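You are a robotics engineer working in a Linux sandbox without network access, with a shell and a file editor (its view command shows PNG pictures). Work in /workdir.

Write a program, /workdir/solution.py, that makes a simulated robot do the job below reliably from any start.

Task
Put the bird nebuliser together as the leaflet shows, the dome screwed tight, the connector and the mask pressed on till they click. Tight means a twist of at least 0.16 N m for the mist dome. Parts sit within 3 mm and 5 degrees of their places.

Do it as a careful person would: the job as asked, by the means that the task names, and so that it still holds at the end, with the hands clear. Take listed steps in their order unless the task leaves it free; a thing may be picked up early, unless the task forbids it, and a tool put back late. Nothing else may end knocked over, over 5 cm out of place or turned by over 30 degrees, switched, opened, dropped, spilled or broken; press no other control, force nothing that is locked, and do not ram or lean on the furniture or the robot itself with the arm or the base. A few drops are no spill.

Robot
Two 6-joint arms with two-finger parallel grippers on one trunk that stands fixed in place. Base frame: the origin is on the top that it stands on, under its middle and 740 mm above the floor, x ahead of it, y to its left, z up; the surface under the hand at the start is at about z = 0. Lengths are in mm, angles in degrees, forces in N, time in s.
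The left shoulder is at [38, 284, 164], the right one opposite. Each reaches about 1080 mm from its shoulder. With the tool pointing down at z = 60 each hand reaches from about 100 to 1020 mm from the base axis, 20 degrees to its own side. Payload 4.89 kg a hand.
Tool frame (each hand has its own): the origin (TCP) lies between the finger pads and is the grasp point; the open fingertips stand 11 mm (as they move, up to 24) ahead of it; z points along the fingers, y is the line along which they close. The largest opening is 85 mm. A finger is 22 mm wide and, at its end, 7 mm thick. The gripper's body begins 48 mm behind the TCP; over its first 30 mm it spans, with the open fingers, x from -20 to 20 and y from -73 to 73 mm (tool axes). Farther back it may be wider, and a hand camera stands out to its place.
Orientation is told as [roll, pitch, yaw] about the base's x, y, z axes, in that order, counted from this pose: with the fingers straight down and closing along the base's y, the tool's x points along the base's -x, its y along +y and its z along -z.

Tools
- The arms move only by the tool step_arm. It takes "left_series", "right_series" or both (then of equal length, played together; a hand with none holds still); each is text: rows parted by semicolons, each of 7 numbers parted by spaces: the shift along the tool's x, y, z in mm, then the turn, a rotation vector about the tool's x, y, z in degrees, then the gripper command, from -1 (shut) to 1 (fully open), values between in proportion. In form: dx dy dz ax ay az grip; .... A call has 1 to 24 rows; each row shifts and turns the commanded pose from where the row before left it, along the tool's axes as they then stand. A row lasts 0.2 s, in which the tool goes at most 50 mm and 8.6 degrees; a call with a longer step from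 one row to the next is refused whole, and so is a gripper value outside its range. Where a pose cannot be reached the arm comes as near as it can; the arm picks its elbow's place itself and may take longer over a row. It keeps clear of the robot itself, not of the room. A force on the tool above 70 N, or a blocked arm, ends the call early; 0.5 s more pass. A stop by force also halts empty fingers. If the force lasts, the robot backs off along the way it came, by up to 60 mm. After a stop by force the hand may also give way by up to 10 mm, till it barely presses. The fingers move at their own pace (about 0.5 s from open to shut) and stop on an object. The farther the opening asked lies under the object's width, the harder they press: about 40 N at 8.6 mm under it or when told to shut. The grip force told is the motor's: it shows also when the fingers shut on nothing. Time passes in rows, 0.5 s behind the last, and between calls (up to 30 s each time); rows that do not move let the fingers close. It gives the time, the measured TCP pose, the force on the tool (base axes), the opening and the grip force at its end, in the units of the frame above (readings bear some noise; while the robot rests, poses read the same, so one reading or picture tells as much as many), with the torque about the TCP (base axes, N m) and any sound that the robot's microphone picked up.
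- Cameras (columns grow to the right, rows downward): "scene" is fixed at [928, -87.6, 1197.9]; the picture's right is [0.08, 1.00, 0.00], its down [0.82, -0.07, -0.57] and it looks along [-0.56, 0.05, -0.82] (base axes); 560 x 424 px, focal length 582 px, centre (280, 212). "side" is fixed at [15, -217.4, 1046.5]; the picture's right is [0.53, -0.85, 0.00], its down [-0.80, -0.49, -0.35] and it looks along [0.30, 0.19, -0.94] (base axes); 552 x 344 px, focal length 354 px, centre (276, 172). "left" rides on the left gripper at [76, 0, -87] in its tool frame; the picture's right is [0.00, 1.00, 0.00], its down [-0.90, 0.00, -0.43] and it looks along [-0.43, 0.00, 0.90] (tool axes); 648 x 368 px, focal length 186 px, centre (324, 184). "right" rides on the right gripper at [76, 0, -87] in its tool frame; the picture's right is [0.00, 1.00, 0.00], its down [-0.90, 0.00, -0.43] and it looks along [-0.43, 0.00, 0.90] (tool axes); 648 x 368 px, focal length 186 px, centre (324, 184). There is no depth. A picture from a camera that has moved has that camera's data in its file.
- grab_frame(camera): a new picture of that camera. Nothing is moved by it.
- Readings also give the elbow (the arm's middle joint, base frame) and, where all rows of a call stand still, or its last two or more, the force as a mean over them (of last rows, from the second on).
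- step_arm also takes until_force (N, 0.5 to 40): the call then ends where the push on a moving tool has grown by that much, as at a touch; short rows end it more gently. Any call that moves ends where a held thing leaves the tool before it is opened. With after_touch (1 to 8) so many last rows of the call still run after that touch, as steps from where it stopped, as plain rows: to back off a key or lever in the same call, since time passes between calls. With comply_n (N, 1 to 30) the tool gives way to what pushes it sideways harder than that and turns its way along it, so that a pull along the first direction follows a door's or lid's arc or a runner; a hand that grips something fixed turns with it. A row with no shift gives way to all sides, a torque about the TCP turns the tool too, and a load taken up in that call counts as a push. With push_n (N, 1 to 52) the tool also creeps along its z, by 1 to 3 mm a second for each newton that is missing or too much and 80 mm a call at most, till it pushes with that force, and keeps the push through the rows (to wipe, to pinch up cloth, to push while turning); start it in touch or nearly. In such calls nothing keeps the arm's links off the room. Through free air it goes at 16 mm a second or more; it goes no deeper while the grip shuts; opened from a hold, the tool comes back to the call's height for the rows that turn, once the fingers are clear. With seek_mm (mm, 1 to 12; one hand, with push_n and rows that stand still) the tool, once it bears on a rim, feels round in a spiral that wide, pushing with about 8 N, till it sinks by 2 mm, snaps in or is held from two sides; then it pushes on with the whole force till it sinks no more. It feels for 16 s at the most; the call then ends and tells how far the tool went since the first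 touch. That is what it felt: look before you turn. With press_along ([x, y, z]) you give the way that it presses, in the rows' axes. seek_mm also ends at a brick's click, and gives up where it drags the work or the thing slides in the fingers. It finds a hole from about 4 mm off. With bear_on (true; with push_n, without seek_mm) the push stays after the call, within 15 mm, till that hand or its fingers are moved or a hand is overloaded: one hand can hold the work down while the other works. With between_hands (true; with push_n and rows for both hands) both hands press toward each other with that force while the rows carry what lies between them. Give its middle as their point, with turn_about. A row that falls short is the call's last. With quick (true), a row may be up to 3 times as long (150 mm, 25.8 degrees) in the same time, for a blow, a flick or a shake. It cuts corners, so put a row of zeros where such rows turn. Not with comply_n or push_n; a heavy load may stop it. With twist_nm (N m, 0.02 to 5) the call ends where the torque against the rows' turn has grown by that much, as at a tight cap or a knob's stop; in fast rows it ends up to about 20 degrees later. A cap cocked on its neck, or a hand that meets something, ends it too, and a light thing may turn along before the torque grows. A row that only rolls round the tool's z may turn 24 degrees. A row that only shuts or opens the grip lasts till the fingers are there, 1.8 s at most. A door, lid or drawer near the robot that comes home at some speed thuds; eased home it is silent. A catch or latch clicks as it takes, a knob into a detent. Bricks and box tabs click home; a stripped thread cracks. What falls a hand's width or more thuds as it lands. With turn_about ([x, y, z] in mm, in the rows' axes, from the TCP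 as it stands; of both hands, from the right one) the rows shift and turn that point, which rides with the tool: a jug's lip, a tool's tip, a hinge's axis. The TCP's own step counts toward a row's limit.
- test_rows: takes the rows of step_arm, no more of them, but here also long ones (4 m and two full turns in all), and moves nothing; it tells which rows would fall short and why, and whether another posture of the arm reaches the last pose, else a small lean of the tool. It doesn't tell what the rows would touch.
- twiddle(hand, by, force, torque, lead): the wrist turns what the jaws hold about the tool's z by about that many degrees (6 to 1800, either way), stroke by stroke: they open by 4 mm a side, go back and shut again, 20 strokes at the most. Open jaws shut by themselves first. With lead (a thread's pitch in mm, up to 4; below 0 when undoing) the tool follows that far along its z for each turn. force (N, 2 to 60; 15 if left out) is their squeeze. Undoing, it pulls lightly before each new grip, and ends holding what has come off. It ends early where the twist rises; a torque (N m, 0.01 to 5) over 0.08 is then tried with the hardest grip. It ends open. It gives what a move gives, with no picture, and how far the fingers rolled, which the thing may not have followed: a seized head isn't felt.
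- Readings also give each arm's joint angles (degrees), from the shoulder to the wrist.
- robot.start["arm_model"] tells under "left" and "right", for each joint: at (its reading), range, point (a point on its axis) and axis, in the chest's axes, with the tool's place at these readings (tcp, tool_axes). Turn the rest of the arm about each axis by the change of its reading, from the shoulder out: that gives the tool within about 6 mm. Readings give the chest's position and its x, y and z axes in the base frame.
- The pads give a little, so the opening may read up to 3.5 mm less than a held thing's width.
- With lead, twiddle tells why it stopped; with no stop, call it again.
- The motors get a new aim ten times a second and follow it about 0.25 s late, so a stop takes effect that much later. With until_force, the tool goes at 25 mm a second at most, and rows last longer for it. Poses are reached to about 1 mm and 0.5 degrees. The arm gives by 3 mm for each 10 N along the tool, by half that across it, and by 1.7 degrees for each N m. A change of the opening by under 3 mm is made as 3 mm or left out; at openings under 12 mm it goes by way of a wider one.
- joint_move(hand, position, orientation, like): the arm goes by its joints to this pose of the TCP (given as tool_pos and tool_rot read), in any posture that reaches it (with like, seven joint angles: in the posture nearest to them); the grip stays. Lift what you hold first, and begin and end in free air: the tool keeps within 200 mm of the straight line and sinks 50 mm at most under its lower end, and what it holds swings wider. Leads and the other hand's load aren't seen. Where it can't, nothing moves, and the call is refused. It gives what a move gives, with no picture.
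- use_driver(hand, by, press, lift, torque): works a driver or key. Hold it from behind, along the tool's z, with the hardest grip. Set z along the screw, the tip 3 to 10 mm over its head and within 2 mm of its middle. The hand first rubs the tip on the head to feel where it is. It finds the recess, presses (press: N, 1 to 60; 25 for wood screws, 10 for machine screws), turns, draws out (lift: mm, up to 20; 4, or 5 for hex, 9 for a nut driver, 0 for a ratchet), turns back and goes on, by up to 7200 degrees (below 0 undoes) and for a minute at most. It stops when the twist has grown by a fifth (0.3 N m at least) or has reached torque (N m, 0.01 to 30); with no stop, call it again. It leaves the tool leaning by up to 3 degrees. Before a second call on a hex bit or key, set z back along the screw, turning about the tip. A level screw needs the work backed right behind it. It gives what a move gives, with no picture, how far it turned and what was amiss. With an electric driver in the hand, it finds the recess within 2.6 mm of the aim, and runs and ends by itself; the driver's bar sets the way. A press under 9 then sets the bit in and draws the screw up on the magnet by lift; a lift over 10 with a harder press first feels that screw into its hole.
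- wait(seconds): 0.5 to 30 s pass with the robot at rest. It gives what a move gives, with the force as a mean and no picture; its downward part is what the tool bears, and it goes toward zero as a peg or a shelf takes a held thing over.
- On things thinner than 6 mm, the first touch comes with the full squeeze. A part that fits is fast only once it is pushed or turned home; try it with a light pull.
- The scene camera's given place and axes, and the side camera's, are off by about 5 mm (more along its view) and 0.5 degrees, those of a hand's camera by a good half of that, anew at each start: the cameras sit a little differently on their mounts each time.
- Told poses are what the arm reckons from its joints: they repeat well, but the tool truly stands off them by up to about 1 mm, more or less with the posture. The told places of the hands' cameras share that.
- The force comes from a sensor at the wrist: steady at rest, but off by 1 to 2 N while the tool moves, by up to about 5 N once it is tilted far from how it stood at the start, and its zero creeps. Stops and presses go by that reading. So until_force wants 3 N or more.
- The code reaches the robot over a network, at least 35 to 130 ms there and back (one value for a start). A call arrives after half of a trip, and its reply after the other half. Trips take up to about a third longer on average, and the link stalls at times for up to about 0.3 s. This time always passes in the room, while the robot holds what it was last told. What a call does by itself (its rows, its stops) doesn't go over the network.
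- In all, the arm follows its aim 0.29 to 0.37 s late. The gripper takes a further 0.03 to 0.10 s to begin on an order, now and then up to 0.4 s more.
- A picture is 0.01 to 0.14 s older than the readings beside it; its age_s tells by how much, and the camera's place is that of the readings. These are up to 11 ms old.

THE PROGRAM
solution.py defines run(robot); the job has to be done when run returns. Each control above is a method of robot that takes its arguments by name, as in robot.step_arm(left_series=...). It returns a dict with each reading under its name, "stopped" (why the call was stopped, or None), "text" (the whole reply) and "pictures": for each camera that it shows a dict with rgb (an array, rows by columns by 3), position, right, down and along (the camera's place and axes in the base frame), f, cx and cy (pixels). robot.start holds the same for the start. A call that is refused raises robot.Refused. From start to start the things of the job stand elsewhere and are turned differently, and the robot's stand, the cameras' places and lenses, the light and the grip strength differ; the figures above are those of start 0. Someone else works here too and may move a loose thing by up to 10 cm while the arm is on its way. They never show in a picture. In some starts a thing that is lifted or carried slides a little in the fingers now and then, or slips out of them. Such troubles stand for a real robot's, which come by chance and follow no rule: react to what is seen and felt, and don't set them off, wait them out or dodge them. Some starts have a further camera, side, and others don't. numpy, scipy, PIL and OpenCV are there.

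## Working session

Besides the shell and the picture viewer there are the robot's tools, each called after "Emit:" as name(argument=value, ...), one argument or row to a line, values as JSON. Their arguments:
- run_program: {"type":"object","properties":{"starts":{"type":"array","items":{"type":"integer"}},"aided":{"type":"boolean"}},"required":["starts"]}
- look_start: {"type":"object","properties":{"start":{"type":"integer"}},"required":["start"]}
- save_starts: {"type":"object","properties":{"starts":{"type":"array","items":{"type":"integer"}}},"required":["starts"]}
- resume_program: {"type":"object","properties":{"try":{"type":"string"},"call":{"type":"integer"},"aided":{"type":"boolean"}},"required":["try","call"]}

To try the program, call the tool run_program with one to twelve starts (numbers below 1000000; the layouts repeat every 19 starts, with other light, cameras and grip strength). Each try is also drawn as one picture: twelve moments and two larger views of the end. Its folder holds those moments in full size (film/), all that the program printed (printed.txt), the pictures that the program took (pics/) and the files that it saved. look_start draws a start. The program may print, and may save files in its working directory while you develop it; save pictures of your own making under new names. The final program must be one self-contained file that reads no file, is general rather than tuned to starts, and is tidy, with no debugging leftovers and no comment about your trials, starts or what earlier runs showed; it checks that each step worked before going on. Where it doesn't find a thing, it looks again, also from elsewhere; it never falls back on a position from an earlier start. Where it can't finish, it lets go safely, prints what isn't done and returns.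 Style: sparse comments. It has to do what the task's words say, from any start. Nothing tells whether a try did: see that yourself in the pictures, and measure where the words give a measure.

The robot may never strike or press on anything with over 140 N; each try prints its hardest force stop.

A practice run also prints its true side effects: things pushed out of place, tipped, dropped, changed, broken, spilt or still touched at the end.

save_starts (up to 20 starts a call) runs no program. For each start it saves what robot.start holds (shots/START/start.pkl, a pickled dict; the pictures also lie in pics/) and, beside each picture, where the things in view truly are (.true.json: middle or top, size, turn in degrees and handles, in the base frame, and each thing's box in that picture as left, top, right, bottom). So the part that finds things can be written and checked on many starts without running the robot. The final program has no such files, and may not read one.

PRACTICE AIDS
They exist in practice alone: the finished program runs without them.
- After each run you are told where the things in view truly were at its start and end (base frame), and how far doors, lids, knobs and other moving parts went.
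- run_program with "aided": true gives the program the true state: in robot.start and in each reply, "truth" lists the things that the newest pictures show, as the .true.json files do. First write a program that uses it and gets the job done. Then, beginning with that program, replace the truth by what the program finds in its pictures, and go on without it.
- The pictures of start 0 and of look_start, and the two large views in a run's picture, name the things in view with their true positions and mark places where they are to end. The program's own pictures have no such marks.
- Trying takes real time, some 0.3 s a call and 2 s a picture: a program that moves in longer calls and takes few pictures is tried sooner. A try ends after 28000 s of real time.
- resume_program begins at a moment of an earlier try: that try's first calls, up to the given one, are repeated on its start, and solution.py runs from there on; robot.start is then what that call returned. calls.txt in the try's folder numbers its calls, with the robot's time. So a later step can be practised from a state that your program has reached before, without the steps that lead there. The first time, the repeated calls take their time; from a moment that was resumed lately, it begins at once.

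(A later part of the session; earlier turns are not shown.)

```bash
cd /workdir && cat dev/p4_rig.py dev/p5_plan.py
```

```text
# ---------------------------------------------------------------- moving

PARKED = {hand: pointing_down([400, 520 * SIDE[hand], 380]) for hand in HANDS}


class Rig:
    """The robot's controls in base-frame poses, with paths kept clear of the known solids."""

    def __init__(self, robot, room):
        self.robot, self.room, self.state = robot, room, robot.start
        self.arms = {hand: Arm(robot.start, hand) for hand in HANDS}
        self.asked = {hand: 85.0 for hand in HANDS}
        self.load = {hand: np.zeros((0, 3)) for hand in HANDS}
        self.aim = {hand: self.pose(hand) for hand in HANDS}
        self.clicked, self.setbacks = False, 0
        self.random = np.random.default_rng(0)

    def call(self, control, **arguments):
        try:
            self.state = getattr(self.robot, control)(**arguments)
        except self.robot.Refused as refusal:
            raise Trouble(f"{control} was refused: {refusal}")
        self.clicked |= any(sound in str(self.state.get("heard")) for sound in ("snap", "click"))
        return self.state

    def whim(self):
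        """A chance term for choices, so that what failed is not repeated in just the same way."""
        return self.random.normal(0, min(self.setbacks, 4) * 0.6)

    def pose(self, hand):
        turn = Rotation.from_euler("xyz", self.state[hand + "_tool_rot"], degrees=True)
        return Pose(np.array(self.state[hand + "_tool_pos"], float), turn.as_matrix() @ DOWN)

    def joints(self, hand):
        return self.arms[hand].joints(self.pose(hand), limited=False)

    def opening(self, hand):
        return self.state[hand + "_grip_width"]

    def points(self, hand):
        return np.concatenate([hand_points(self.opening(hand)), self.load[hand]])

    def rest_of_robot(self, hand, parked=True):
        arm = self.arms[OTHER[hand]]
        tool = PARKED[OTHER[hand]] if parked else self.pose(OTHER[hand])
        links = arm.chain(arm.joints(tool) if parked else self.joints(OTHER[hand]))[2]
        return (MAST + [rod(a[0], b[0], r + 42) for a, b, r in links]
                + [block(tool, (-60, -80, -130), (105, 80, 40))])

    def rows(self, hand, poses):
        rows, at = [], self.aim[hand]
        for pose in poses:
            step = at.inv() @ pose
            turn = Rotation.from_matrix(step.R).as_rotvec(degrees=True)
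            rows.append([*step.p, *turn, self.asked[hand] / 42.5 - 1])
            at = pose
        return rows

    @staticmethod
    def series(hand, rows):
        return {hand + "_series": ";".join(" ".join(f"{v:.3f}" for v in row) for row in rows)}

    def play(self, hand, poses, **options):
        """Runs through the poses, and tells whether a touch that was felt for ended it."""
        for first in range(0, len(poses), 24):
            batch = poses[first:first + 24]
            reply = self.call("step_arm", **self.series(hand, self.rows(hand, batch)), **options)
            stop, at = reply["stopped"], self.pose(hand)
            miss = max(np.linalg.norm(at.p - batch[-1].p), at.angle_to(batch[-1]))
            # The arm follows its aim in steps of a millimetre, so the aim is reckoned, not read.
            self.aim[hand] = at if stop or miss > 2 or "push_n" in options else batch[-1].toward(at, 0.25)
            if stop and ("was asked" in stop or "seek_mm" in options and "blocked" not in stop):
                return True
            if stop or miss > 5 and "push_n" not in options:
                raise Trouble(stop.partition(";")[0] if stop else f"the {hand} hand fell short")
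        return False

    def in_reach(self, hand, poses):
        sparse = poses[::-math.ceil(len(poses) / 24)][::-1]
        try:
            reply = self.robot.test_rows(**self.series(hand, self.rows(hand, sparse)))
        except self.robot.Refused:
            return False
        return "every row is in reach" in reply["text"]

    def straight(self, hand, goal, step):
        at = self.aim[hand]
        count = max(1, math.ceil(max(np.linalg.norm(goal.p - at.p) / step, at.angle_to(goal) / 6)))
        return [at.toward(goal, (i + 1) / count) for i in range(count)]

    def slide(self, hand, goal, step=25, **options):
        return self.play(hand, self.straight(hand, goal, step), **options)

    def hold_still(self, hand, rows=2, **options):
        return self.play(hand, [self.aim[hand]] * rows, **options)

    def set_fingers(self, hand, opening):
        self.asked[hand] = float(np.clip(opening, 0, 85))
        self.hold_still(hand, 1)
        return self.opening(hand)

    def sweep(self, hand, stations, step, turn):
        """Joint angles along straight joint-space legs, no two of them more than a step apart."""
        qs = []
        for a, b in zip(stations, stations[1:]):
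            p, R, _ = self.arms[hand].chain(np.linspace(a, b, 13))
            turns = Rotation.from_matrix(R[:-1].transpose(0, 2, 1) @ R[1:]).magnitude()
            need = max(np.linalg.norm(np.diff(p, axis=0), axis=1).max() / step, np.degrees(turns.max()) / turn)
            qs += list(np.linspace(a, b, max(1, math.ceil(12 * need)) + 1)[1:])
        return np.array(qs)

    def path(self, hand, stations, step):
        return [Pose(p, R) for p, R in zip(*self.arms[hand].chain(self.sweep(hand, stations, step, 8))[:2])]

    def detours(self, hand, start, goal):
        """Lists of joint angles to pass through, the plainest first."""
        arm = self.arms[hand]
        a, b = (Pose(p[0], R[0]) for p, R, _ in map(arm.chain, (start, goal)))
        yield []
        top = max(a.p[2], b.p[2])
        for height in (top, top + 50, top + 110, top + 200, 400):
            vias = [arm.joints(end.shifted(max(height - end.p[2], 0) * Z)) for end in (a, b)]
            yield [q for q in vias if q is not None]
        random = self.random
        for _ in range(150):
            vias = []
            for end, q in ((a, start), (b, goal)):
                back = random.uniform(0, 160) * unit(random.normal(0, 0.5, 3) + Z - end.axis)
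                vias.append(arm.joints(end.shifted(back)))
            p, R, _ = arm.chain(start + random.uniform() * (goal - start))
            free = random.uniform([180, -300, 200], [450, 300, 480])
            if random.uniform() < 0.7:
                vias.insert(1, arm.joints(Pose(p[0] + random.uniform() * (free - p[0]), R[0])))
            yield [q for q in vias if q is not None]

    def routes(self, hand, start, goal, points, step):
        """Lists of poses that lead from the joint angles to the goal with room to spare."""
        arm = self.arms[hand]
        end = arm.joints(goal)
        if end is None:
            return
        solids = self.rest_of_robot(hand, parked=False) + self.room.solids()
        tight, ends = clearance(arm, [start, end], points, solids), arm.chain([start, end])[0]
        for vias in self.detours(hand, start, end):
            stations = [start, *vias, end]
            qs = self.sweep(hand, stations, 16, 7)
            away = np.linalg.norm(arm.chain(qs)[0][:, None] - ends, axis=-1)
            needed = np.minimum((tight - 3 + 0.1 * away).min(1), 22)
            if all((clearance(arm, qs[some], points, solids) >= needed[some]).all()
                   for some in (slice(0, None, 5), slice(None))):
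                yield self.path(hand, stations, step)

    def travel(self, hand, goal):
        """Goes to the goal if there is a clear way, and tells whether there was."""
        step = 30 if len(self.load[hand]) else 45
        for poses in itertools.islice(self.routes(hand, self.joints(hand), goal, self.points(hand), step), 5):
            if self.in_reach(hand, poses):
                self.play(hand, poses)
                return True
        return False

    def park(self, hand):
        if np.linalg.norm(self.pose(hand).p - PARKED[hand].p) > 10 and not self.travel(hand, PARKED[hand]):
            raise Trouble(f"the {hand} hand has no clear way back")

# ---------------------------------------------------------------- choosing grips

@dataclass
class Room:
    """What is known of the table: the compressor, the leaflet and the parts."""
    unit: Pose = None
    leaflet: Pose = None
    loose: dict = field(default_factory=dict)
    fitted: dict = field(default_factory=dict)

    def solids(self, without=None):
        solids = [block(ORIGIN, (690, -700, 0), (900, 700, 120))]
        solids.append(stand(self.leaflet) if self.leaflet else block(ORIGIN, (330, -500, 0), (800, 500, 268)))
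        if self.unit:
            solids += [block(self.unit, *CASE), drum(self.unit, NECK_RADIUS, 0, CUP.mouth),
                       block(self.unit, (-12, -75, 0), (12, 126, 6))]
        for part, pose in {**self.loose, **self.fitted}.items():
            if part is not without:
                solids += drums(part, pose)
        return solids

    def on_stack(self, part):
        return np.linalg.norm((part.middle(self.loose[part]) - self.unit.p)[:2]) < NECK_RADIUS + part.radius

    def on_seat(self, part):
        x, y, z = self.loose[part].p - self.unit.p
        return angle(self.loose[part].axis, Z) < 4 and math.hypot(x, y) < 3 and part.seat - 3 < z < part.start + 2.5

    def neighbours(self, part):
        """The other loose parts that crowd this one, the nearest first."""
        gaps = {other: np.linalg.norm(other.middle(pose) - part.middle(self.loose[part]))
                for other, pose in self.loose.items() if other is not part}
        return sorted((other for other in gaps if gaps[other] < 130), key=gaps.get)

    def top(self):
        """The level of the highest thing on the compressor."""
        return max([CUP.mouth] + [pose.p[2] + part.length for part, pose in self.fitted.items()])


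def drums(part, pose, wider_than=0):
    return [drum(pose, max(band)[0], band[0][1], band[-1][1]) for band in part.bands if 2 * max(band)[0] > wider_than]


SLACK = 16
BACK_OFF = 55


@dataclass
class Move:
    """A way to take a part and to put it down again, on its seat or in the open."""
    grasp: Pose
    width: float
    slack: float = SLACK
    score: float = 0.0
    hand: str = None
    release: Pose = None
    seats: bool = False


def grip_at(part, pose, point, y, tilt, width, slack, bite):
    """The move that shuts the fingers along y on this point, reaching past it as far as what lies below allows."""
    z = spin(y, tilt) @ unit(np.cross(y, np.cross(y, Z)))
    x = np.cross(y, z)
    corner = 11 * abs(x[2]) + ((width + slack) / 2 + 7) * abs(y[2])
    bite = min(bite, (point[2] - part.lowest(pose) - 3.5 - corner) / -z[2])
    tool = Pose(point - (tip_reach(width) - bite) * z, np.stack([x, y, z], 1))
    # The hand's camera should see the part from the side, to tell how it sits in the fingers.
    sight = angle(tool @ [76, 0, -87] - part.middle(pose), pose.axis)
    score = -angle(z, -Z) ** 2 / 450 - max(abs(sight - 90) - 56, 0) / 2
    return Move(tool, width, slack, score) if bite >= 2 else None


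def grasps(part, pose, grips, tilts, cramped=False):
    """Moves that take the part across its axis; in a cramped place also askew, off-centre or by its ends."""
    standing, slack = abs(pose.axis[2]) > 0.95, SLACK / 2 if cramped else SLACK
    if standing:
        lines = [unit(np.cross(pose.axis, heading(a))) for a in range(0, 360, 15)]
    else:
        rolls = (0, -12, 12, -25, 25) if cramped else (0,)
        lines = [s * spin(pose.axis, roll) @ unit(np.cross(Z, pose.axis)) for s in (1, -1) for roll in rolls]
    for width, low, high in grips:
        fingers, wider, bite = hand_points(width), drums(part, pose, width + 2), min((high - low) / 3, 12)
        for y, tilt in itertools.product(lines, tilts):
            cos = -spin(y, tilt) @ unit(np.cross(y, np.cross(y, Z))) @ pose.axis
            inset = bite * abs(cos) + 11 * math.sqrt(max(1 - cos * cos, 0))
            levels = [low + inset if cos > 0.45 else high - inset if cos < -0.45 else (low + high) / 2]
            for level in levels + [max(low - 2, 0), min(high + 2, part.length)] * (cramped and not standing):
                move = grip_at(part, pose, pose @ (level * Z), y, tilt, width, slack, bite)
                if move and all(solid(move.grasp @ fingers).min() > 0.5 for solid in wider):
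                    yield replace(move, score=move.score - abs(level - levels[0]) / 8 - 8 * abs(y[2]))
    if cramped and abs(pose.axis[2]) < 0.1 and part.radius < 20:
        for s, tilt in itertools.product((1, -1), tilts):
            move = grip_at(part, pose, part.middle(pose), s * pose.axis, tilt, part.length, slack, 12)
            yield from [move] if move else []


class Planner:
    def __init__(self, rig, room):
        self.rig, self.room = rig, room

    def gaps(self, hand, tools, opening, solids):
        """For each pose, the gap left as the hand opens or shuts there, backs off or lifts."""
        arm, gaps, stations = self.rig.arms[hand], np.full(len(tools), -99.0), {}
        for i, tool in enumerate(tools):
            qs = [arm.joints(tool.shifted(BACK_OFF * way)) for way in (0, -tool.axis / 2, -tool.axis, Z)]
            if tool.axis[2] < -0.42 and all(q is not None for q in qs):
                stations[i] = qs
        if stations:
            found = clearance(arm, np.concatenate(list(stations.values())), hand_points(min(opening, 85)), solids, -8)
            gaps[list(stations)] = found.reshape(-1, 4).min(1)
        return gaps

    def strain(self, hand, tool):
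        q = self.rig.arms[hand].joints(tool)
        return abs(q[5]) / 60 + abs(q[4] - 90) / 30 + abs(q[2] - 110) / 30 + self.rig.whim()

    def roomiest(self, hand, tools, width, solids):
        """The best of these poses to let go at, as (score, pose)."""
        return max([(min(gap, 30) / 3 - self.strain(hand, tool), tool)
                    for gap, tool in zip(self.gaps(hand, tools, width + SLACK, solids), tools) if gap > 1],
                   key=lambda option: option[0], default=(0.0, None))

    def seating(self, hand, part, held, width):
        tools = [Pose(self.room.unit.p + part.seat * Z, spin(Z, a)) @ held.inv() for a in range(0, 360, 15)]
        solids = [lambda p, solid=solid: solid(p) + 6 for solid in self.room.solids(part)]
        return self.roomiest(hand, tools, width, self.rig.rest_of_robot(hand) + solids)

    @staticmethod
    def leans(part):
        return (0, 10, 25)[:2 + (part.length < 2 * part.radius)] + part.rests[1:]

    def landing(self, hand, part, held, width, spot, awkward=lambda pose: False):
        """The best pose to set the held part down at the spot, as upright as the grip allows."""
        solids = self.rig.rest_of_robot(hand) + self.room.solids(part)
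        level = math.degrees(math.atan2(held.axis[0], -held.axis[2]))
        for lean in self.leans(part) if abs(held.axis[1]) < 0.5 else (90,):
            tools = []
            pitches = {level + lean, level - lean} if abs(held.axis[1]) < 0.5 else (0,)
            for yaw, pitch in itertools.product(range(0, 360, 30), pitches):
                tool = pointing_down(0 * Z, yaw, pitch)
                goal = part.resting(spot, (tool @ held).axis)
                if tool.axis[2] < -0.42 and not (lean > 45 and awkward(goal)):
                    tool = tool.shifted(goal.p - (tool @ held).p)
                    tools.append(tool.shifted(max(2 - (tool @ hand_points(width))[:, 2].min(), 0) * Z))
            score, tool = self.roomiest(hand, tools, width, solids)
            if tool:
                return score - lean / 4, tool
        return 0.0, None

    def clear(self, part, moves):
        """Those of the moves that a hand has room for."""
        found = []
        for hand, opening in itertools.product(HANDS, {move.width + move.slack for move in moves}):
            some = [move for move in moves if move.width + move.slack == opening]
            solids = self.rig.rest_of_robot(hand) + self.room.solids(part)
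            nearby = np.linalg.norm(self.rig.pose(hand).p - some[0].grasp.p) < 250
            for move, gap in zip(some, self.gaps(hand, [move.grasp for move in some], opening, solids)):
                if gap > move.slack / 5:
                    score = move.score + min(gap, 14) + 2 * nearby - self.strain(hand, move.grasp)
                    found.append(replace(move, hand=hand, score=score))
        return found

    def completed(self, moves, pose, find_release):
        """The best of the moves for which there is a place to let go, the best first."""
        releases, complete = {}, []
        for move in sorted(moves, key=lambda move: -move.score):
            held = move.grasp.inv() @ pose
            key = move.hand, move.width, *np.round(50 * held.axis), *np.round(held.p / 2)
            if key not in releases and sum(bool(release) for _, release in releases.values()) < 30:
                releases[key] = find_release(move.hand, held, move.width)
            score, release = releases.get(key, (0.0, None))
            if release:
                tilt = angle(release.axis, -Z)
                complete.append(replace(move, release=release, score=move.score + score - tilt ** 2 / 450 - 2 * (tilt > 3)))
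        return sorted(complete, key=lambda move: -move.score)[:10]

    def direct(self, part, pose):
        """Moves that take the part straight to its seat."""
        tilts = (0, -12, 12, -25, 25) if abs(pose.axis[2]) > 0.95 else range(-60, 61, 5)
        moves = [replace(move, seats=True) for move in grasps(part, pose, part.grips[:1], tilts)
                 if angle(move.grasp.axis, -pose.axis) <= 61]
        return self.completed(self.clear(part, moves), pose,
                              lambda hand, held, width: self.seating(hand, part, held, width))

    def free_spots(self, part, near):
        grid = np.array([(x, y, 30.0) for x in range(140, 480, 20) for y in range(-400, 401, 20)])
        bases = [rod(b * [1, 1, 0], b, 150) for b in (arm.base * arm.flip for arm in self.rig.arms.values())]
        free = np.min([solid(grid) for solid in self.room.solids(part) + MAST + bases], axis=0)
        score = np.minimum(free, 120) - 0.1 * np.linalg.norm(grid - near, axis=1)
        spots = []
        for i in np.argsort(-score):
            if free[i] > part.length / 2 + 20 and all(np.linalg.norm(grid[i] - s) > 90 for s in spots):
                spots.append(grid[i])
        return spots[:4]

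    def staged(self, part, pose, cramped):
        """Moves that set the part down in the open, and more nearly upright where they can."""
        def awkward(goal):
            key = tuple(np.round(np.append(goal.p, 20 * goal.axis)))
            if key not in known:
                known[key] = not self.clear(part, [move for move in grasps(part, goal, part.grips, (-45, 45))
                                                   if angle(move.grasp.axis, -goal.axis) < angle(goal.axis, Z) - 40])
            return known[key]

        tilts = (0, -20, 20, -45, 45) if abs(pose.axis[2]) > 0.95 or cramped else range(-55, 56, 10)
        moves, known = self.clear(part, list(grasps(part, pose, part.grips, tilts, cramped))), {}
        for spot in self.free_spots(part, pose.p):
            yield from self.completed(moves, pose,
                                      lambda hand, held, width: self.landing(hand, part, held, width, spot, awkward))

    def moves(self, part, pose, to_seat):
        yield from self.direct(part, pose) if to_seat else ()
        for cramped in (False, True):
            yield from self.staged(part, pose, cramped)
```

```bash
cd /workdir && cat dev/p6_eyes.py
```

```text
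# ---------------------------------------------------------------- looking

BALL = unit(corners((-1, -1, -1), (1, 1, 1)).tolist() + [s * e for e in np.eye(3) for s in (1, -1)])
STATIONS = ((380, 200, 380, -15), (290, 200, 400, 10), (400, 470, 380, 0), (520, 300, 420, -5), (230, 170, 330, 25))


class Eyes:
    """Takes the hands' pictures and keeps the room up to date with them."""

    def __init__(self, rig, room):
        self.rig, self.room = rig, room
        self.lens = {hand: rig.pose(hand).inv() @ camera_pose(rig.state["pictures"][hand]) for hand in HANDS}
        self.mount = {hand: ORIGIN for hand in HANDS}
        self.grey = {hand: None for hand in HANDS}

    def view(self, hand, picture):
        rig, room = self.rig, self.room
        tool = camera_pose(picture) @ self.lens[hand].inv()
        boxes = [((-20, -38, -104), (20, 38, -57))] + hand_boxes(rig.opening(hand))[4:]
        body = [corners((-52, -52, 0), (52, 52, 85)), corners((-112, -33, 80), (79, 33, 106)),
                np.concatenate([end + 26 * BALL for end in ([0, 0, 100], [-225, 0, 1100])]),
                rig.pose(OTHER[hand]) @ corners((-55, -75, -130), (100, 75, 25))]
        for side in HANDS:
            links = rig.arms[side].chain(rig.joints(side))[2][:5 if side == hand else 8]
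            body += [np.concatenate([a + 1.2 * r * BALL, b + 1.2 * r * BALL]) for a, b, r in links]
        if room.leaflet:
            body.append(room.leaflet @ np.array([(x, y, z) for x, z in ((-3, 0), (150, 272), (198, 0))
                                                 for y in (-214, 214)]))
        scenery = [pose @ part.points() for part, pose in room.fitted.items()]
        if room.unit:
            scenery += [room.unit @ corners(*CASE), room.unit @ np.concatenate([26 * RING + h * Z for h in (50, 66)])]
        view = View(picture, self.mount[hand], [tool @ corners(*box) for box in boxes], body, scenery, self.grey[hand])
        view.tool, self.grey[hand] = tool, view.grey
        return view

    def look(self, hand):
        self.rig.call("wait", seconds=0.5)
        return self.view(hand, self.rig.robot.grab_frame(camera=hand)["pictures"][hand])

    def overlook(self):
        """Pairs of pictures from high above the table, from one station after another."""
        for x, y, z, pitch in STATIONS:
            hands = sorted(HANDS, key=lambda hand: SIDE[hand] * self.rig.pose(hand).p[1])
            yield [self.look(hand) for hand in hands
                   if self.rig.travel(hand, pointing_down([x, SIDE[hand] * y, z], 0, pitch))]

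    def viewpoints(self, hand, target, distance, pitches, earlier, part):
        """Tool poses that show the target ahead of the fingers, unlike the earlier ones; the best first."""
        arm, lens, start = self.rig.arms[hand], self.lens[hand], self.rig.joints(hand)
        solids, points = self.rig.rest_of_robot(hand) + self.room.solids(part), hand_points(85)
        ray, found = lens.R @ unit([0, -0.24, 1]), []
        for yaw, pitch, far in itertools.product(range(0, 360, 30), pitches, (1, 1.3, 1.7)):
            R = pointing_down(Z, yaw, pitch).R
            tool = Pose(target - R @ (far * distance * ray + lens.p), R)
            q = arm.joints(tool)
            if q is None or (tool @ points)[:, 2].min() < 85 or clearance(arm, q, points, solids + self.room.solids()) < 22:
                continue
            sight = np.linspace(tool @ lens.p, target + 18 * RING[::9], 30)[:-2]
            clear = np.min([solid(sight).min(0) for solid in solids], axis=0) > 0
            turns = [tool.angle_to(other) for other in earlier]
            found.append((6 * clear.mean() + min(turns + [75]) / 15 - 4 * far - pitches.index(pitch) / 2
                          - abs(q - start).max() / 80 - abs(q[5]) / 120 + self.rig.whim() / 3, tool))
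        return [tool for _, tool in sorted(found, key=lambda option: -option[0])]

    def inspect(self, hand, target, distance, pitches, part=None, views=()):
        """One more close picture of the target, from a new side."""
        self.rig.park(OTHER[hand])
        if self.rig.asked[hand] < 85:
            self.rig.set_fingers(hand, 85)
        for tool in self.viewpoints(hand, target, distance, pitches, [view.tool for view in views], part)[:8]:
            if self.rig.travel(hand, tool):
                return self.look(hand)
        raise Trouble(f"the {hand} hand finds no place to look from")

    def review(self, views, sure, sought=None):
        """Notes where the pictures show loose parts that are missing or have moved."""
        for part in PARTS[len(self.room.fitted):]:
            dome, known = self.room.fitted.get(DOME) or self.room.loose.get(DOME), self.room.loose.get(part)
            for view in views if part is CONNECTOR and dome else ():
                view.collar = view.cover([dome @ np.concatenate([32 * RING + h * Z for h in (-3, 19)])])
            if not known or agreement(guise(part, known), known, views, 0.1) < 0.6:
                score, pose = identify(part, views, self.room.unit, part is sought)
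                if score > (0.8 if known else sure):
                    self.room.loose[part] = pose

    def find_furniture(self):
        views = []
        for pair in self.overlook():
            views += pair
            if len(views) > 2:
                self.room.leaflet, self.room.unit = find_leaflet(views), find_compressor(views)
                if self.room.leaflet and self.room.unit:
                    return
        raise Trouble("the compressor or the leaflet is not to be seen")

    def find_neck(self, hand):
        """Calibrates the hand's camera on the deck, and tells where this arm has the compressor."""
        views = []
        for pitches in [(0, 15, -15), (0, 15, -15), (-25, 30, 0), (30, -25, 0)] * 2:
            views.append(self.inspect(hand, self.room.unit @ [0, 28, DECK], 160, pitches, views=views[-3:]))
            if len(views) >= 4:
                mount, compressor, share = calibrate(views, ORIGIN, self.room.unit)
                if share > 0.8:
                    self.mount[hand], self.room.unit = mount, compressor
                    return compressor.p
        raise Trouble(f"the {hand} camera does not make out the compressor")

    def search(self, sought=None, empty=()):
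        """Looks over the table, but for the spots known to be empty, until the part or every part is found."""
        views, sure = [], 0.66
        for pair in self.overlook():
            for view in pair:
                view.hidden |= view.cover([spot + 30 * BALL for spot in empty])
            views += pair
            if len(views) > 2:
                self.review(views[-4:], sure, sought)
                if all(part in self.room.loose for part in ([sought] if sought else PARTS)):
                    return
                sure -= 0.03

    def nearer_hand(self, point):
        return min(HANDS, key=lambda hand: np.linalg.norm(self.rig.pose(hand).p - point) / 4 - SIDE[hand] * point[1])

    def locate(self, part):
        """Finds the loose part, and measures its pose from close by."""
        empty = []
        for _ in range(5):
            if part not in self.room.loose:
                self.search(part, empty[1:])
            before = self.room.loose.setdefault(part, upright(self.room.unit.p + part.start * Z))
            target, views = part.middle(before), []
            hand = self.nearer_hand(target)
            for _ in range(2):
                views.append(self.inspect(hand, target, 190, (-22, 40, 10), part, views))
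            del self.room.loose[part]
            self.review(views, 0.7, part)
            pose = self.room.loose.get(part)
            if not pose:
                empty.append(target)
            elif np.linalg.norm(part.middle(pose) - target) < 50:
                if part is CUP and sum(right_way_round(pose, view) for view in views) < -0.2 * pose.axis @ before.axis:
                    self.room.loose[part] = CUP.flipped(pose)
                return
        raise Trouble(f"the {part.name} is not to be seen")
```

```bash
cd /workdir && cat dev/p7_job.py
```

```text
# ---------------------------------------------------------------- the job

@dataclass
class Hold:
    hand: str
    part: Part
    pose: Pose      # of the part, in the tool's frame
    width: float


class Job:
    def __init__(self, robot):
        self.room = Room()
        self.rig = Rig(robot, self.room)
        self.eyes = Eyes(self.rig, self.room)
        self.planner = Planner(self.rig, self.room)
        self.neck = {}
        self.hold = None
        self.fastenings = 0     # tries at fastening the part since it was set in

    def prepare(self):
        for hand in HANDS:
            at = self.rig.pose(hand)
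            self.rig.slide(hand, at.shifted(max(390 - at.p[2], 0) * Z), step=45)
        self.eyes.find_furniture()
        for hand in HANDS:
            self.neck[hand] = self.eyes.find_neck(hand)
        self.eyes.search()

    def keep(self, hold):
        self.hold = hold
        self.rig.load[hold.hand] = hold.pose @ hold.part.points()

    def level(self):
        """How high the bottom of the held part is."""
        return (self.rig.pose(self.hold.hand) @ self.hold.pose).p[2] - self.neck[self.hold.hand][2]

    def gripping(self):
        return -5 < self.rig.opening(self.hold.hand) - self.hold.width < 3

    def reach_for(self, part, to_seat):
        """Brings a hand to just short of a grip on the part, if any can get at it."""
        rig = self.rig
        for move in self.planner.moves(part, self.room.loose[part], to_seat):
            rig.park(OTHER[move.hand])
            rig.asked[move.hand] = min(move.width + move.slack, 85)
            if (rig.travel(move.hand, move.grasp.shifted(-BACK_OFF * move.grasp.axis))
                    and rig.in_reach(move.hand, [move.grasp, move.grasp.shifted(BACK_OFF * Z)])):
                return move
        return None

    def make_room(self, part):
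        """Moves a part that crowds this one into the open."""
        for other in self.room.neighbours(part):
            self.eyes.locate(other)
            move = self.reach_for(other, to_seat=False)
            if move:
                self.take(other, move)
                return self.set_down(move.release)
        raise Trouble(f"no hand can get at the {part.name}")

    def follow(self, part, hand, grasp):
        """Looks at the part once more, and moves the grip with it if it is still about there."""
        before = self.room.loose[part]
        view = self.eyes.look(hand)
        pose, share = refine(guise(part, before), [view], slid_on_table(part, before), (1, 1, 1.5), (4, 2, 2),
                             veil(part, before, self.room.unit))
        if share < 0.45:
            del self.room.loose[part]
            self.eyes.review([view], 0.7)
            raise Trouble(f"the {part.name} is not where it was")
        if wrong_way_round(part, pose, view):
            self.room.loose[part] = part.flipped(pose)
            raise Trouble(f"the {part.name} lies the other way round")
        self.room.loose[part] = pose
        return grasp.turned(swing(before.axis, pose.axis), before.p).shifted(pose.p - before.p)

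    def take(self, part, move):
        rig, hand = self.rig, move.hand
        try:
            grasp = self.follow(part, hand, move.grasp)
            rig.slide(hand, grasp.shifted(-45 * grasp.axis))
            if rig.slide(hand, grasp, step=5, until_force=6):
                raise Trouble(f"the fingers met something on their way to the {part.name}")
            grasp = self.follow(part, hand, grasp)
            if np.linalg.norm(grasp.p - rig.pose(hand).p) > 1.5:
                rig.slide(hand, grasp)
        except Trouble:
            self.back_off(hand)
            raise
        rig.set_fingers(hand, 0)
        held = rig.pose(hand).inv() @ self.room.loose[part]
        # The pads centre the part between them and square it up.
        middle = part.middle(held)
        square = held.axis * ([1, 0, 1] if abs(held.axis[1]) < 0.5 else Y)
        held = held.turned(swing(held.axis, square), middle).shifted(-middle[1] * Y)
        self.keep(Hold(hand, part, held, move.width))
        if not self.gripping():
            self.let_go()
            raise Trouble(f"the fingers missed the {part.name}")
        del self.room.loose[part]
        rig.slide(hand, rig.pose(hand).shifted(BACK_OFF * Z), step=15)
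        self.check()

    def check(self):
        if not self.gripping():
            raise Trouble(f"the {self.hold.part.name} has left its grip")

    def carry(self, goal):
        if not self.rig.travel(self.hold.hand, goal):
            raise Trouble(f"no clear way with the {self.hold.part.name}")
        self.check()

    def look_at_hold(self):
        """Measures where the part now sits in the fingers, and tells how far its bottom has moved."""
        hold, view = self.hold, self.eyes.look(self.hold.hand)
        self.check()
        pose, share = in_hand(hold.part, hold.pose, view)
        if share < 0.5:
            raise Trouble(f"the {hold.part.name} is not to be made out in the fingers")
        if wrong_way_round(hold.part, view.tool @ pose, view):
            self.keep(replace(hold, pose=hold.part.flipped(pose)))
            raise Trouble(f"the {hold.part.name} is upside down")
        self.keep(replace(hold, pose=pose))
        return np.linalg.norm(pose.p - hold.pose.p)

    def back_off(self, hand):
        at = self.rig.pose(hand)
        for _ in range(2):
            with contextlib.suppress(Trouble):
                return self.rig.slide(hand, at.shifted(-BACK_OFF * at.axis), step=12)

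    def let_go(self):
        hand = self.hold.hand
        self.rig.set_fingers(hand, max(self.hold.width, self.rig.opening(hand)) + SLACK)
        self.hold, self.rig.load[hand] = None, np.zeros((0, 3))
        self.back_off(hand)

    def lower_and_let_go(self, release):
        hold = self.hold
        self.rig.slide(hold.hand, release.shifted(-4 * Z), step=4, until_force=5)
        self.room.loose[hold.part] = self.rig.pose(hold.hand) @ hold.pose
        self.let_go()

    def set_down(self, release=None):
        """Puts the held part on a free spot of the table."""
        rig, hold = self.rig, self.hold
        spots = self.planner.free_spots(hold.part, rig.pose(hold.hand).p)
        releases = (self.planner.landing(hold.hand, hold.part, hold.pose, hold.width, spot)[1] for spot in spots)
        for release in itertools.chain([release], releases):
            if release and rig.travel(hold.hand, release.shifted(35 * Z)) and rig.in_reach(hold.hand, [release]):
                self.check()
                return self.lower_and_let_go(release)
        raise Trouble(f"no place to put the {hold.part.name} down")

    def over_seat(self, tool, level):
        """This tool pose, changed just so much that the held part stands on the neck's axis at the level."""
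        part = tool @ self.hold.pose
        return tool.turned(swing(part.axis, Z), part.p).shifted(self.neck[self.hold.hand] + level * Z - part.p)

    def line_up(self, release):
        rig, hand, part = self.rig, self.hold.hand, self.hold.part
        hover = self.room.top() + 16
        for _ in range(4):
            self.carry(self.over_seat(release, hover))
            moved = self.look_at_hold()
            release = self.over_seat(release, part.seat)
            if moved < 3 and rig.in_reach(hand, [release]):
                rig.slide(hand, self.over_seat(release, hover - 8), step=8)
                return release
            release = self.planner.seating(hand, part, self.hold.pose, self.hold.width)[1]
            if not release:
                break
        raise Trouble(f"the {part.name} has shifted in the fingers")

    def press(self, force, **options):
        hand = self.hold.hand
        down = (self.rig.pose(hand).R.T @ -Z).tolist()
        self.rig.hold_still(hand, 3, push_n=force, press_along=down, **options)

    def insert(self, release):
        """Lowers the held part into or onto what takes it, feeling for the way in, and lets it go."""
        rig, hand, part = self.rig, self.hold.hand, self.hold.part
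        inside = (part.start + part.mouth) / 2
        for _ in range(3):
            release = self.line_up(release)
            for force in (5, 8):
                if self.level() > part.start + 1.5:
                    rig.slide(hand, release.shifted(-3 * Z), step=3, until_force=force)
                    self.check()
            if self.level() > inside:
                self.press(12, seek_mm=4)
                self.check()
            if self.level() <= inside:
                self.room.loose[part] = upright(self.room.unit.p + self.level() * Z)
                return self.let_go()
            rig.slide(hand, rig.pose(hand).shifted((self.room.top() + 16 - self.level()) * Z), step=8)
        raise Trouble(f"the {part.name} does not go in")

    def from_above(self, hand, part, level, width, turns=(0,)):
        """Brings the hand, pointing down, to just over the part on the neck; tells its pose at the level."""
        self.rig.park(OTHER[hand])
        solids, found = self.rig.rest_of_robot(hand) + replace(self.room, fitted={}).solids(part), []
        for yaw in range(0, 360, 30):
            tools = [pointing_down(self.neck[hand] + level * Z, yaw + turn) for turn in turns]
            gap = self.planner.gaps(hand, tools, width + SLACK, solids).min()
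            if gap > 3:
                found.append((max(self.planner.strain(hand, tool) for tool in tools) - min(gap, 15), yaw, tools[0]))
        top = self.room.loose[part].p[2] + part.length
        for _, _, tool in sorted(found)[:4]:
            if self.rig.travel(hand, tool.shifted(max(top + 45 - level, 20) * Z)):
                return tool
        raise Trouble("no way to come at the neck from above")

    def around_dome(self, hand, turn):
        """Puts the open fingers round the dome on the neck, with room to roll by the turn."""
        self.rig.asked[hand] = 75
        level = self.room.loose[DOME].p[2] - self.room.unit.p[2] + 37
        tool = self.from_above(hand, DOME, level, 59, np.linspace(0, turn, 5))
        if self.rig.slide(hand, tool, step=5, until_force=8):
            self.back_off(hand)
            raise Trouble("the fingers met the dome")
        return tool

    def twiddle(self, hand, by, torque):
        reply = self.rig.call("twiddle", hand=hand, by=by, force=20, torque=torque, lead=math.copysign(3, by))
        self.rig.aim[hand], self.rig.asked[hand] = self.rig.pose(hand), 75
        return "torque asked" in str(reply["stopped"])

    def screw(self, hand):
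        rig, tool, tight = self.rig, self.around_dome(hand, -200), 0
        for _ in range(6):
            tight = tight + 1 if self.twiddle(hand, 1440, 0.35) else 0
            if tight == 2:
                break
            wound_back = tool.shifted((rig.pose(hand).p[2] - tool.p[2]) * Z)
            rig.play(hand, rig.path(hand, [rig.joints(hand), rig.arms[hand].joints(wound_back, limited=False)], 20))
        self.back_off(hand)
        if tight < 2:
            raise Trouble("the dome does not come tight")

    def unscrew(self, hand):
        self.around_dome(hand, 200)
        self.twiddle(hand, -1440, 1.0)
        self.rig.hold_still(hand)
        self.back_off(hand)

    def click_home(self, hand, part):
        """Presses on the part's top with the fingertips, harder each time, until it has clicked."""
        rig = self.rig
        opening = rig.asked[hand] = 32 if part is MASK else 0
        tool = self.from_above(hand, part, part.seat + part.length + tip_reach(opening), opening)
        rig.slide(hand, tool.shifted(12 * Z))
        rig.slide(hand, tool.shifted(-3 * Z), step=2, until_force=6)
        for force in (14, 22, 30, 38, 45, 52, 52):
            if not rig.clicked:
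                rig.hold_still(hand, 3, push_n=force)
        self.back_off(hand)
        if not rig.clicked:
            raise Trouble(f"the {part.name} does not click")

    def sits(self, hand, part, view=None):
        """Whether a picture shows the part on its seat, the right way up."""
        seat = upright(self.neck[hand] + part.seat * Z)
        view = view or self.eyes.inspect(hand, part.middle(seat), 170, (-30, -15, 45), part)
        pose, share = refine(part, [view], lambda x: seat @ nudge([*x, 0]), (0.7, 0.7, 4, 2, 2), floor=part.veil)
        return (share > 0.45 and np.linalg.norm(part.middle(pose) - part.middle(seat)) < 3.5
                and angle(pose.axis, Z) < 5 and not wrong_way_round(part, pose, view))

    def fasten(self, hand, part, view=None):
        self.fastenings += 1
        if part is DOME:
            self.screw(hand)
        elif part in (CONNECTOR, MASK):
            self.click_home(hand, part)
        if not self.sits(hand, part, view):
            raise Trouble(f"the {part.name} does not sit right")
        del self.room.loose[part]
        self.room.fitted[part] = upright(self.room.unit.p + part.seat * Z)
        self.rig.setbacks = self.fastenings = 0
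        print(f"The {part.name} is in place.")

    def advance(self, part):
        """Brings the part one step nearer to being fitted, from wherever it now is."""
        room, hand = self.room, self.eyes.nearer_hand(self.room.unit.p)
        self.eyes.locate(part)
        if room.on_seat(part) and self.fastenings < 3:
            return self.fasten(hand, part)
        if part is DOME and self.fastenings and room.on_stack(part):
            self.fastenings = 0
            return self.unscrew(hand)
        # After a setback, what lies loose in the neck may have been knocked; it is checked with nothing on it.
        unsure = self.rig.setbacks > 0 and part in (BAFFLE, DOME)
        if unsure and not room.on_stack(part):
            below = PARTS[PARTS.index(part) - 1]
            if not self.sits(hand, below):
                room.loose[below] = room.fitted.pop(below)
                raise Trouble(f"the {below.name} no longer sits right")
        move = self.reach_for(part, to_seat=not (unsure and room.on_stack(part)))
        if not move:
            return self.make_room(part)
        self.take(part, move)
        self.rig.clicked, self.fastenings = False, 0
        if not move.seats:
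            return self.set_down(move.release)
        self.insert(move.release)
        self.fasten(move.hand, part, self.eyes.look(move.hand) if part in (CUP, BAFFLE) else None)

    def free_hand(self):
        """Sets down what is held; after a slip, notes where the part may have come to lie."""
        if self.hold and self.gripping():
            self.set_down()
        elif self.hold:
            part, below = self.hold.part, (self.rig.pose(self.hold.hand) @ self.hold.pose).p
            self.let_go()
            if np.linalg.norm((below - self.room.unit.p)[:2]) < NECK_RADIUS:
                self.room.loose[part] = upright(self.room.unit.p + part.start * Z)

    def assemble(self):
        self.prepare()
        steps = collections.Counter()
        while len(self.room.fitted) < len(PARTS):
            part = PARTS[len(self.room.fitted)]
            steps[part] += 1
            if steps[part] > 14:
                raise Trouble(f"the {part.name} could not be fitted")
            try:
                self.free_hand()
                self.advance(part)
            except Trouble as trouble:
                print(f"Trying again: {trouble}.")
                self.rig.setbacks += 1

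    def withdraw(self):
        with contextlib.suppress(Trouble):
            self.free_hand()
        if self.hold:
            tool = self.rig.pose(self.hold.hand)
            with contextlib.suppress(Trouble):
                self.lower_and_let_go(tool.shifted(-self.hold.part.lowest(tool @ self.hold.pose) * Z))
        for hand in sorted(HANDS, key=lambda hand: -SIDE[hand] * self.rig.pose(hand).p[1]):
            with contextlib.suppress(Trouble):
                self.rig.park(hand)


def run(robot):
    job = Job(robot)
    try:
        job.assemble()
    except Trouble as trouble:
        print(f"Stopped: {trouble}.")
        print("Not fitted:", ", ".join(part.name for part in PARTS if part not in job.room.fitted))
    job.withdraw()
```

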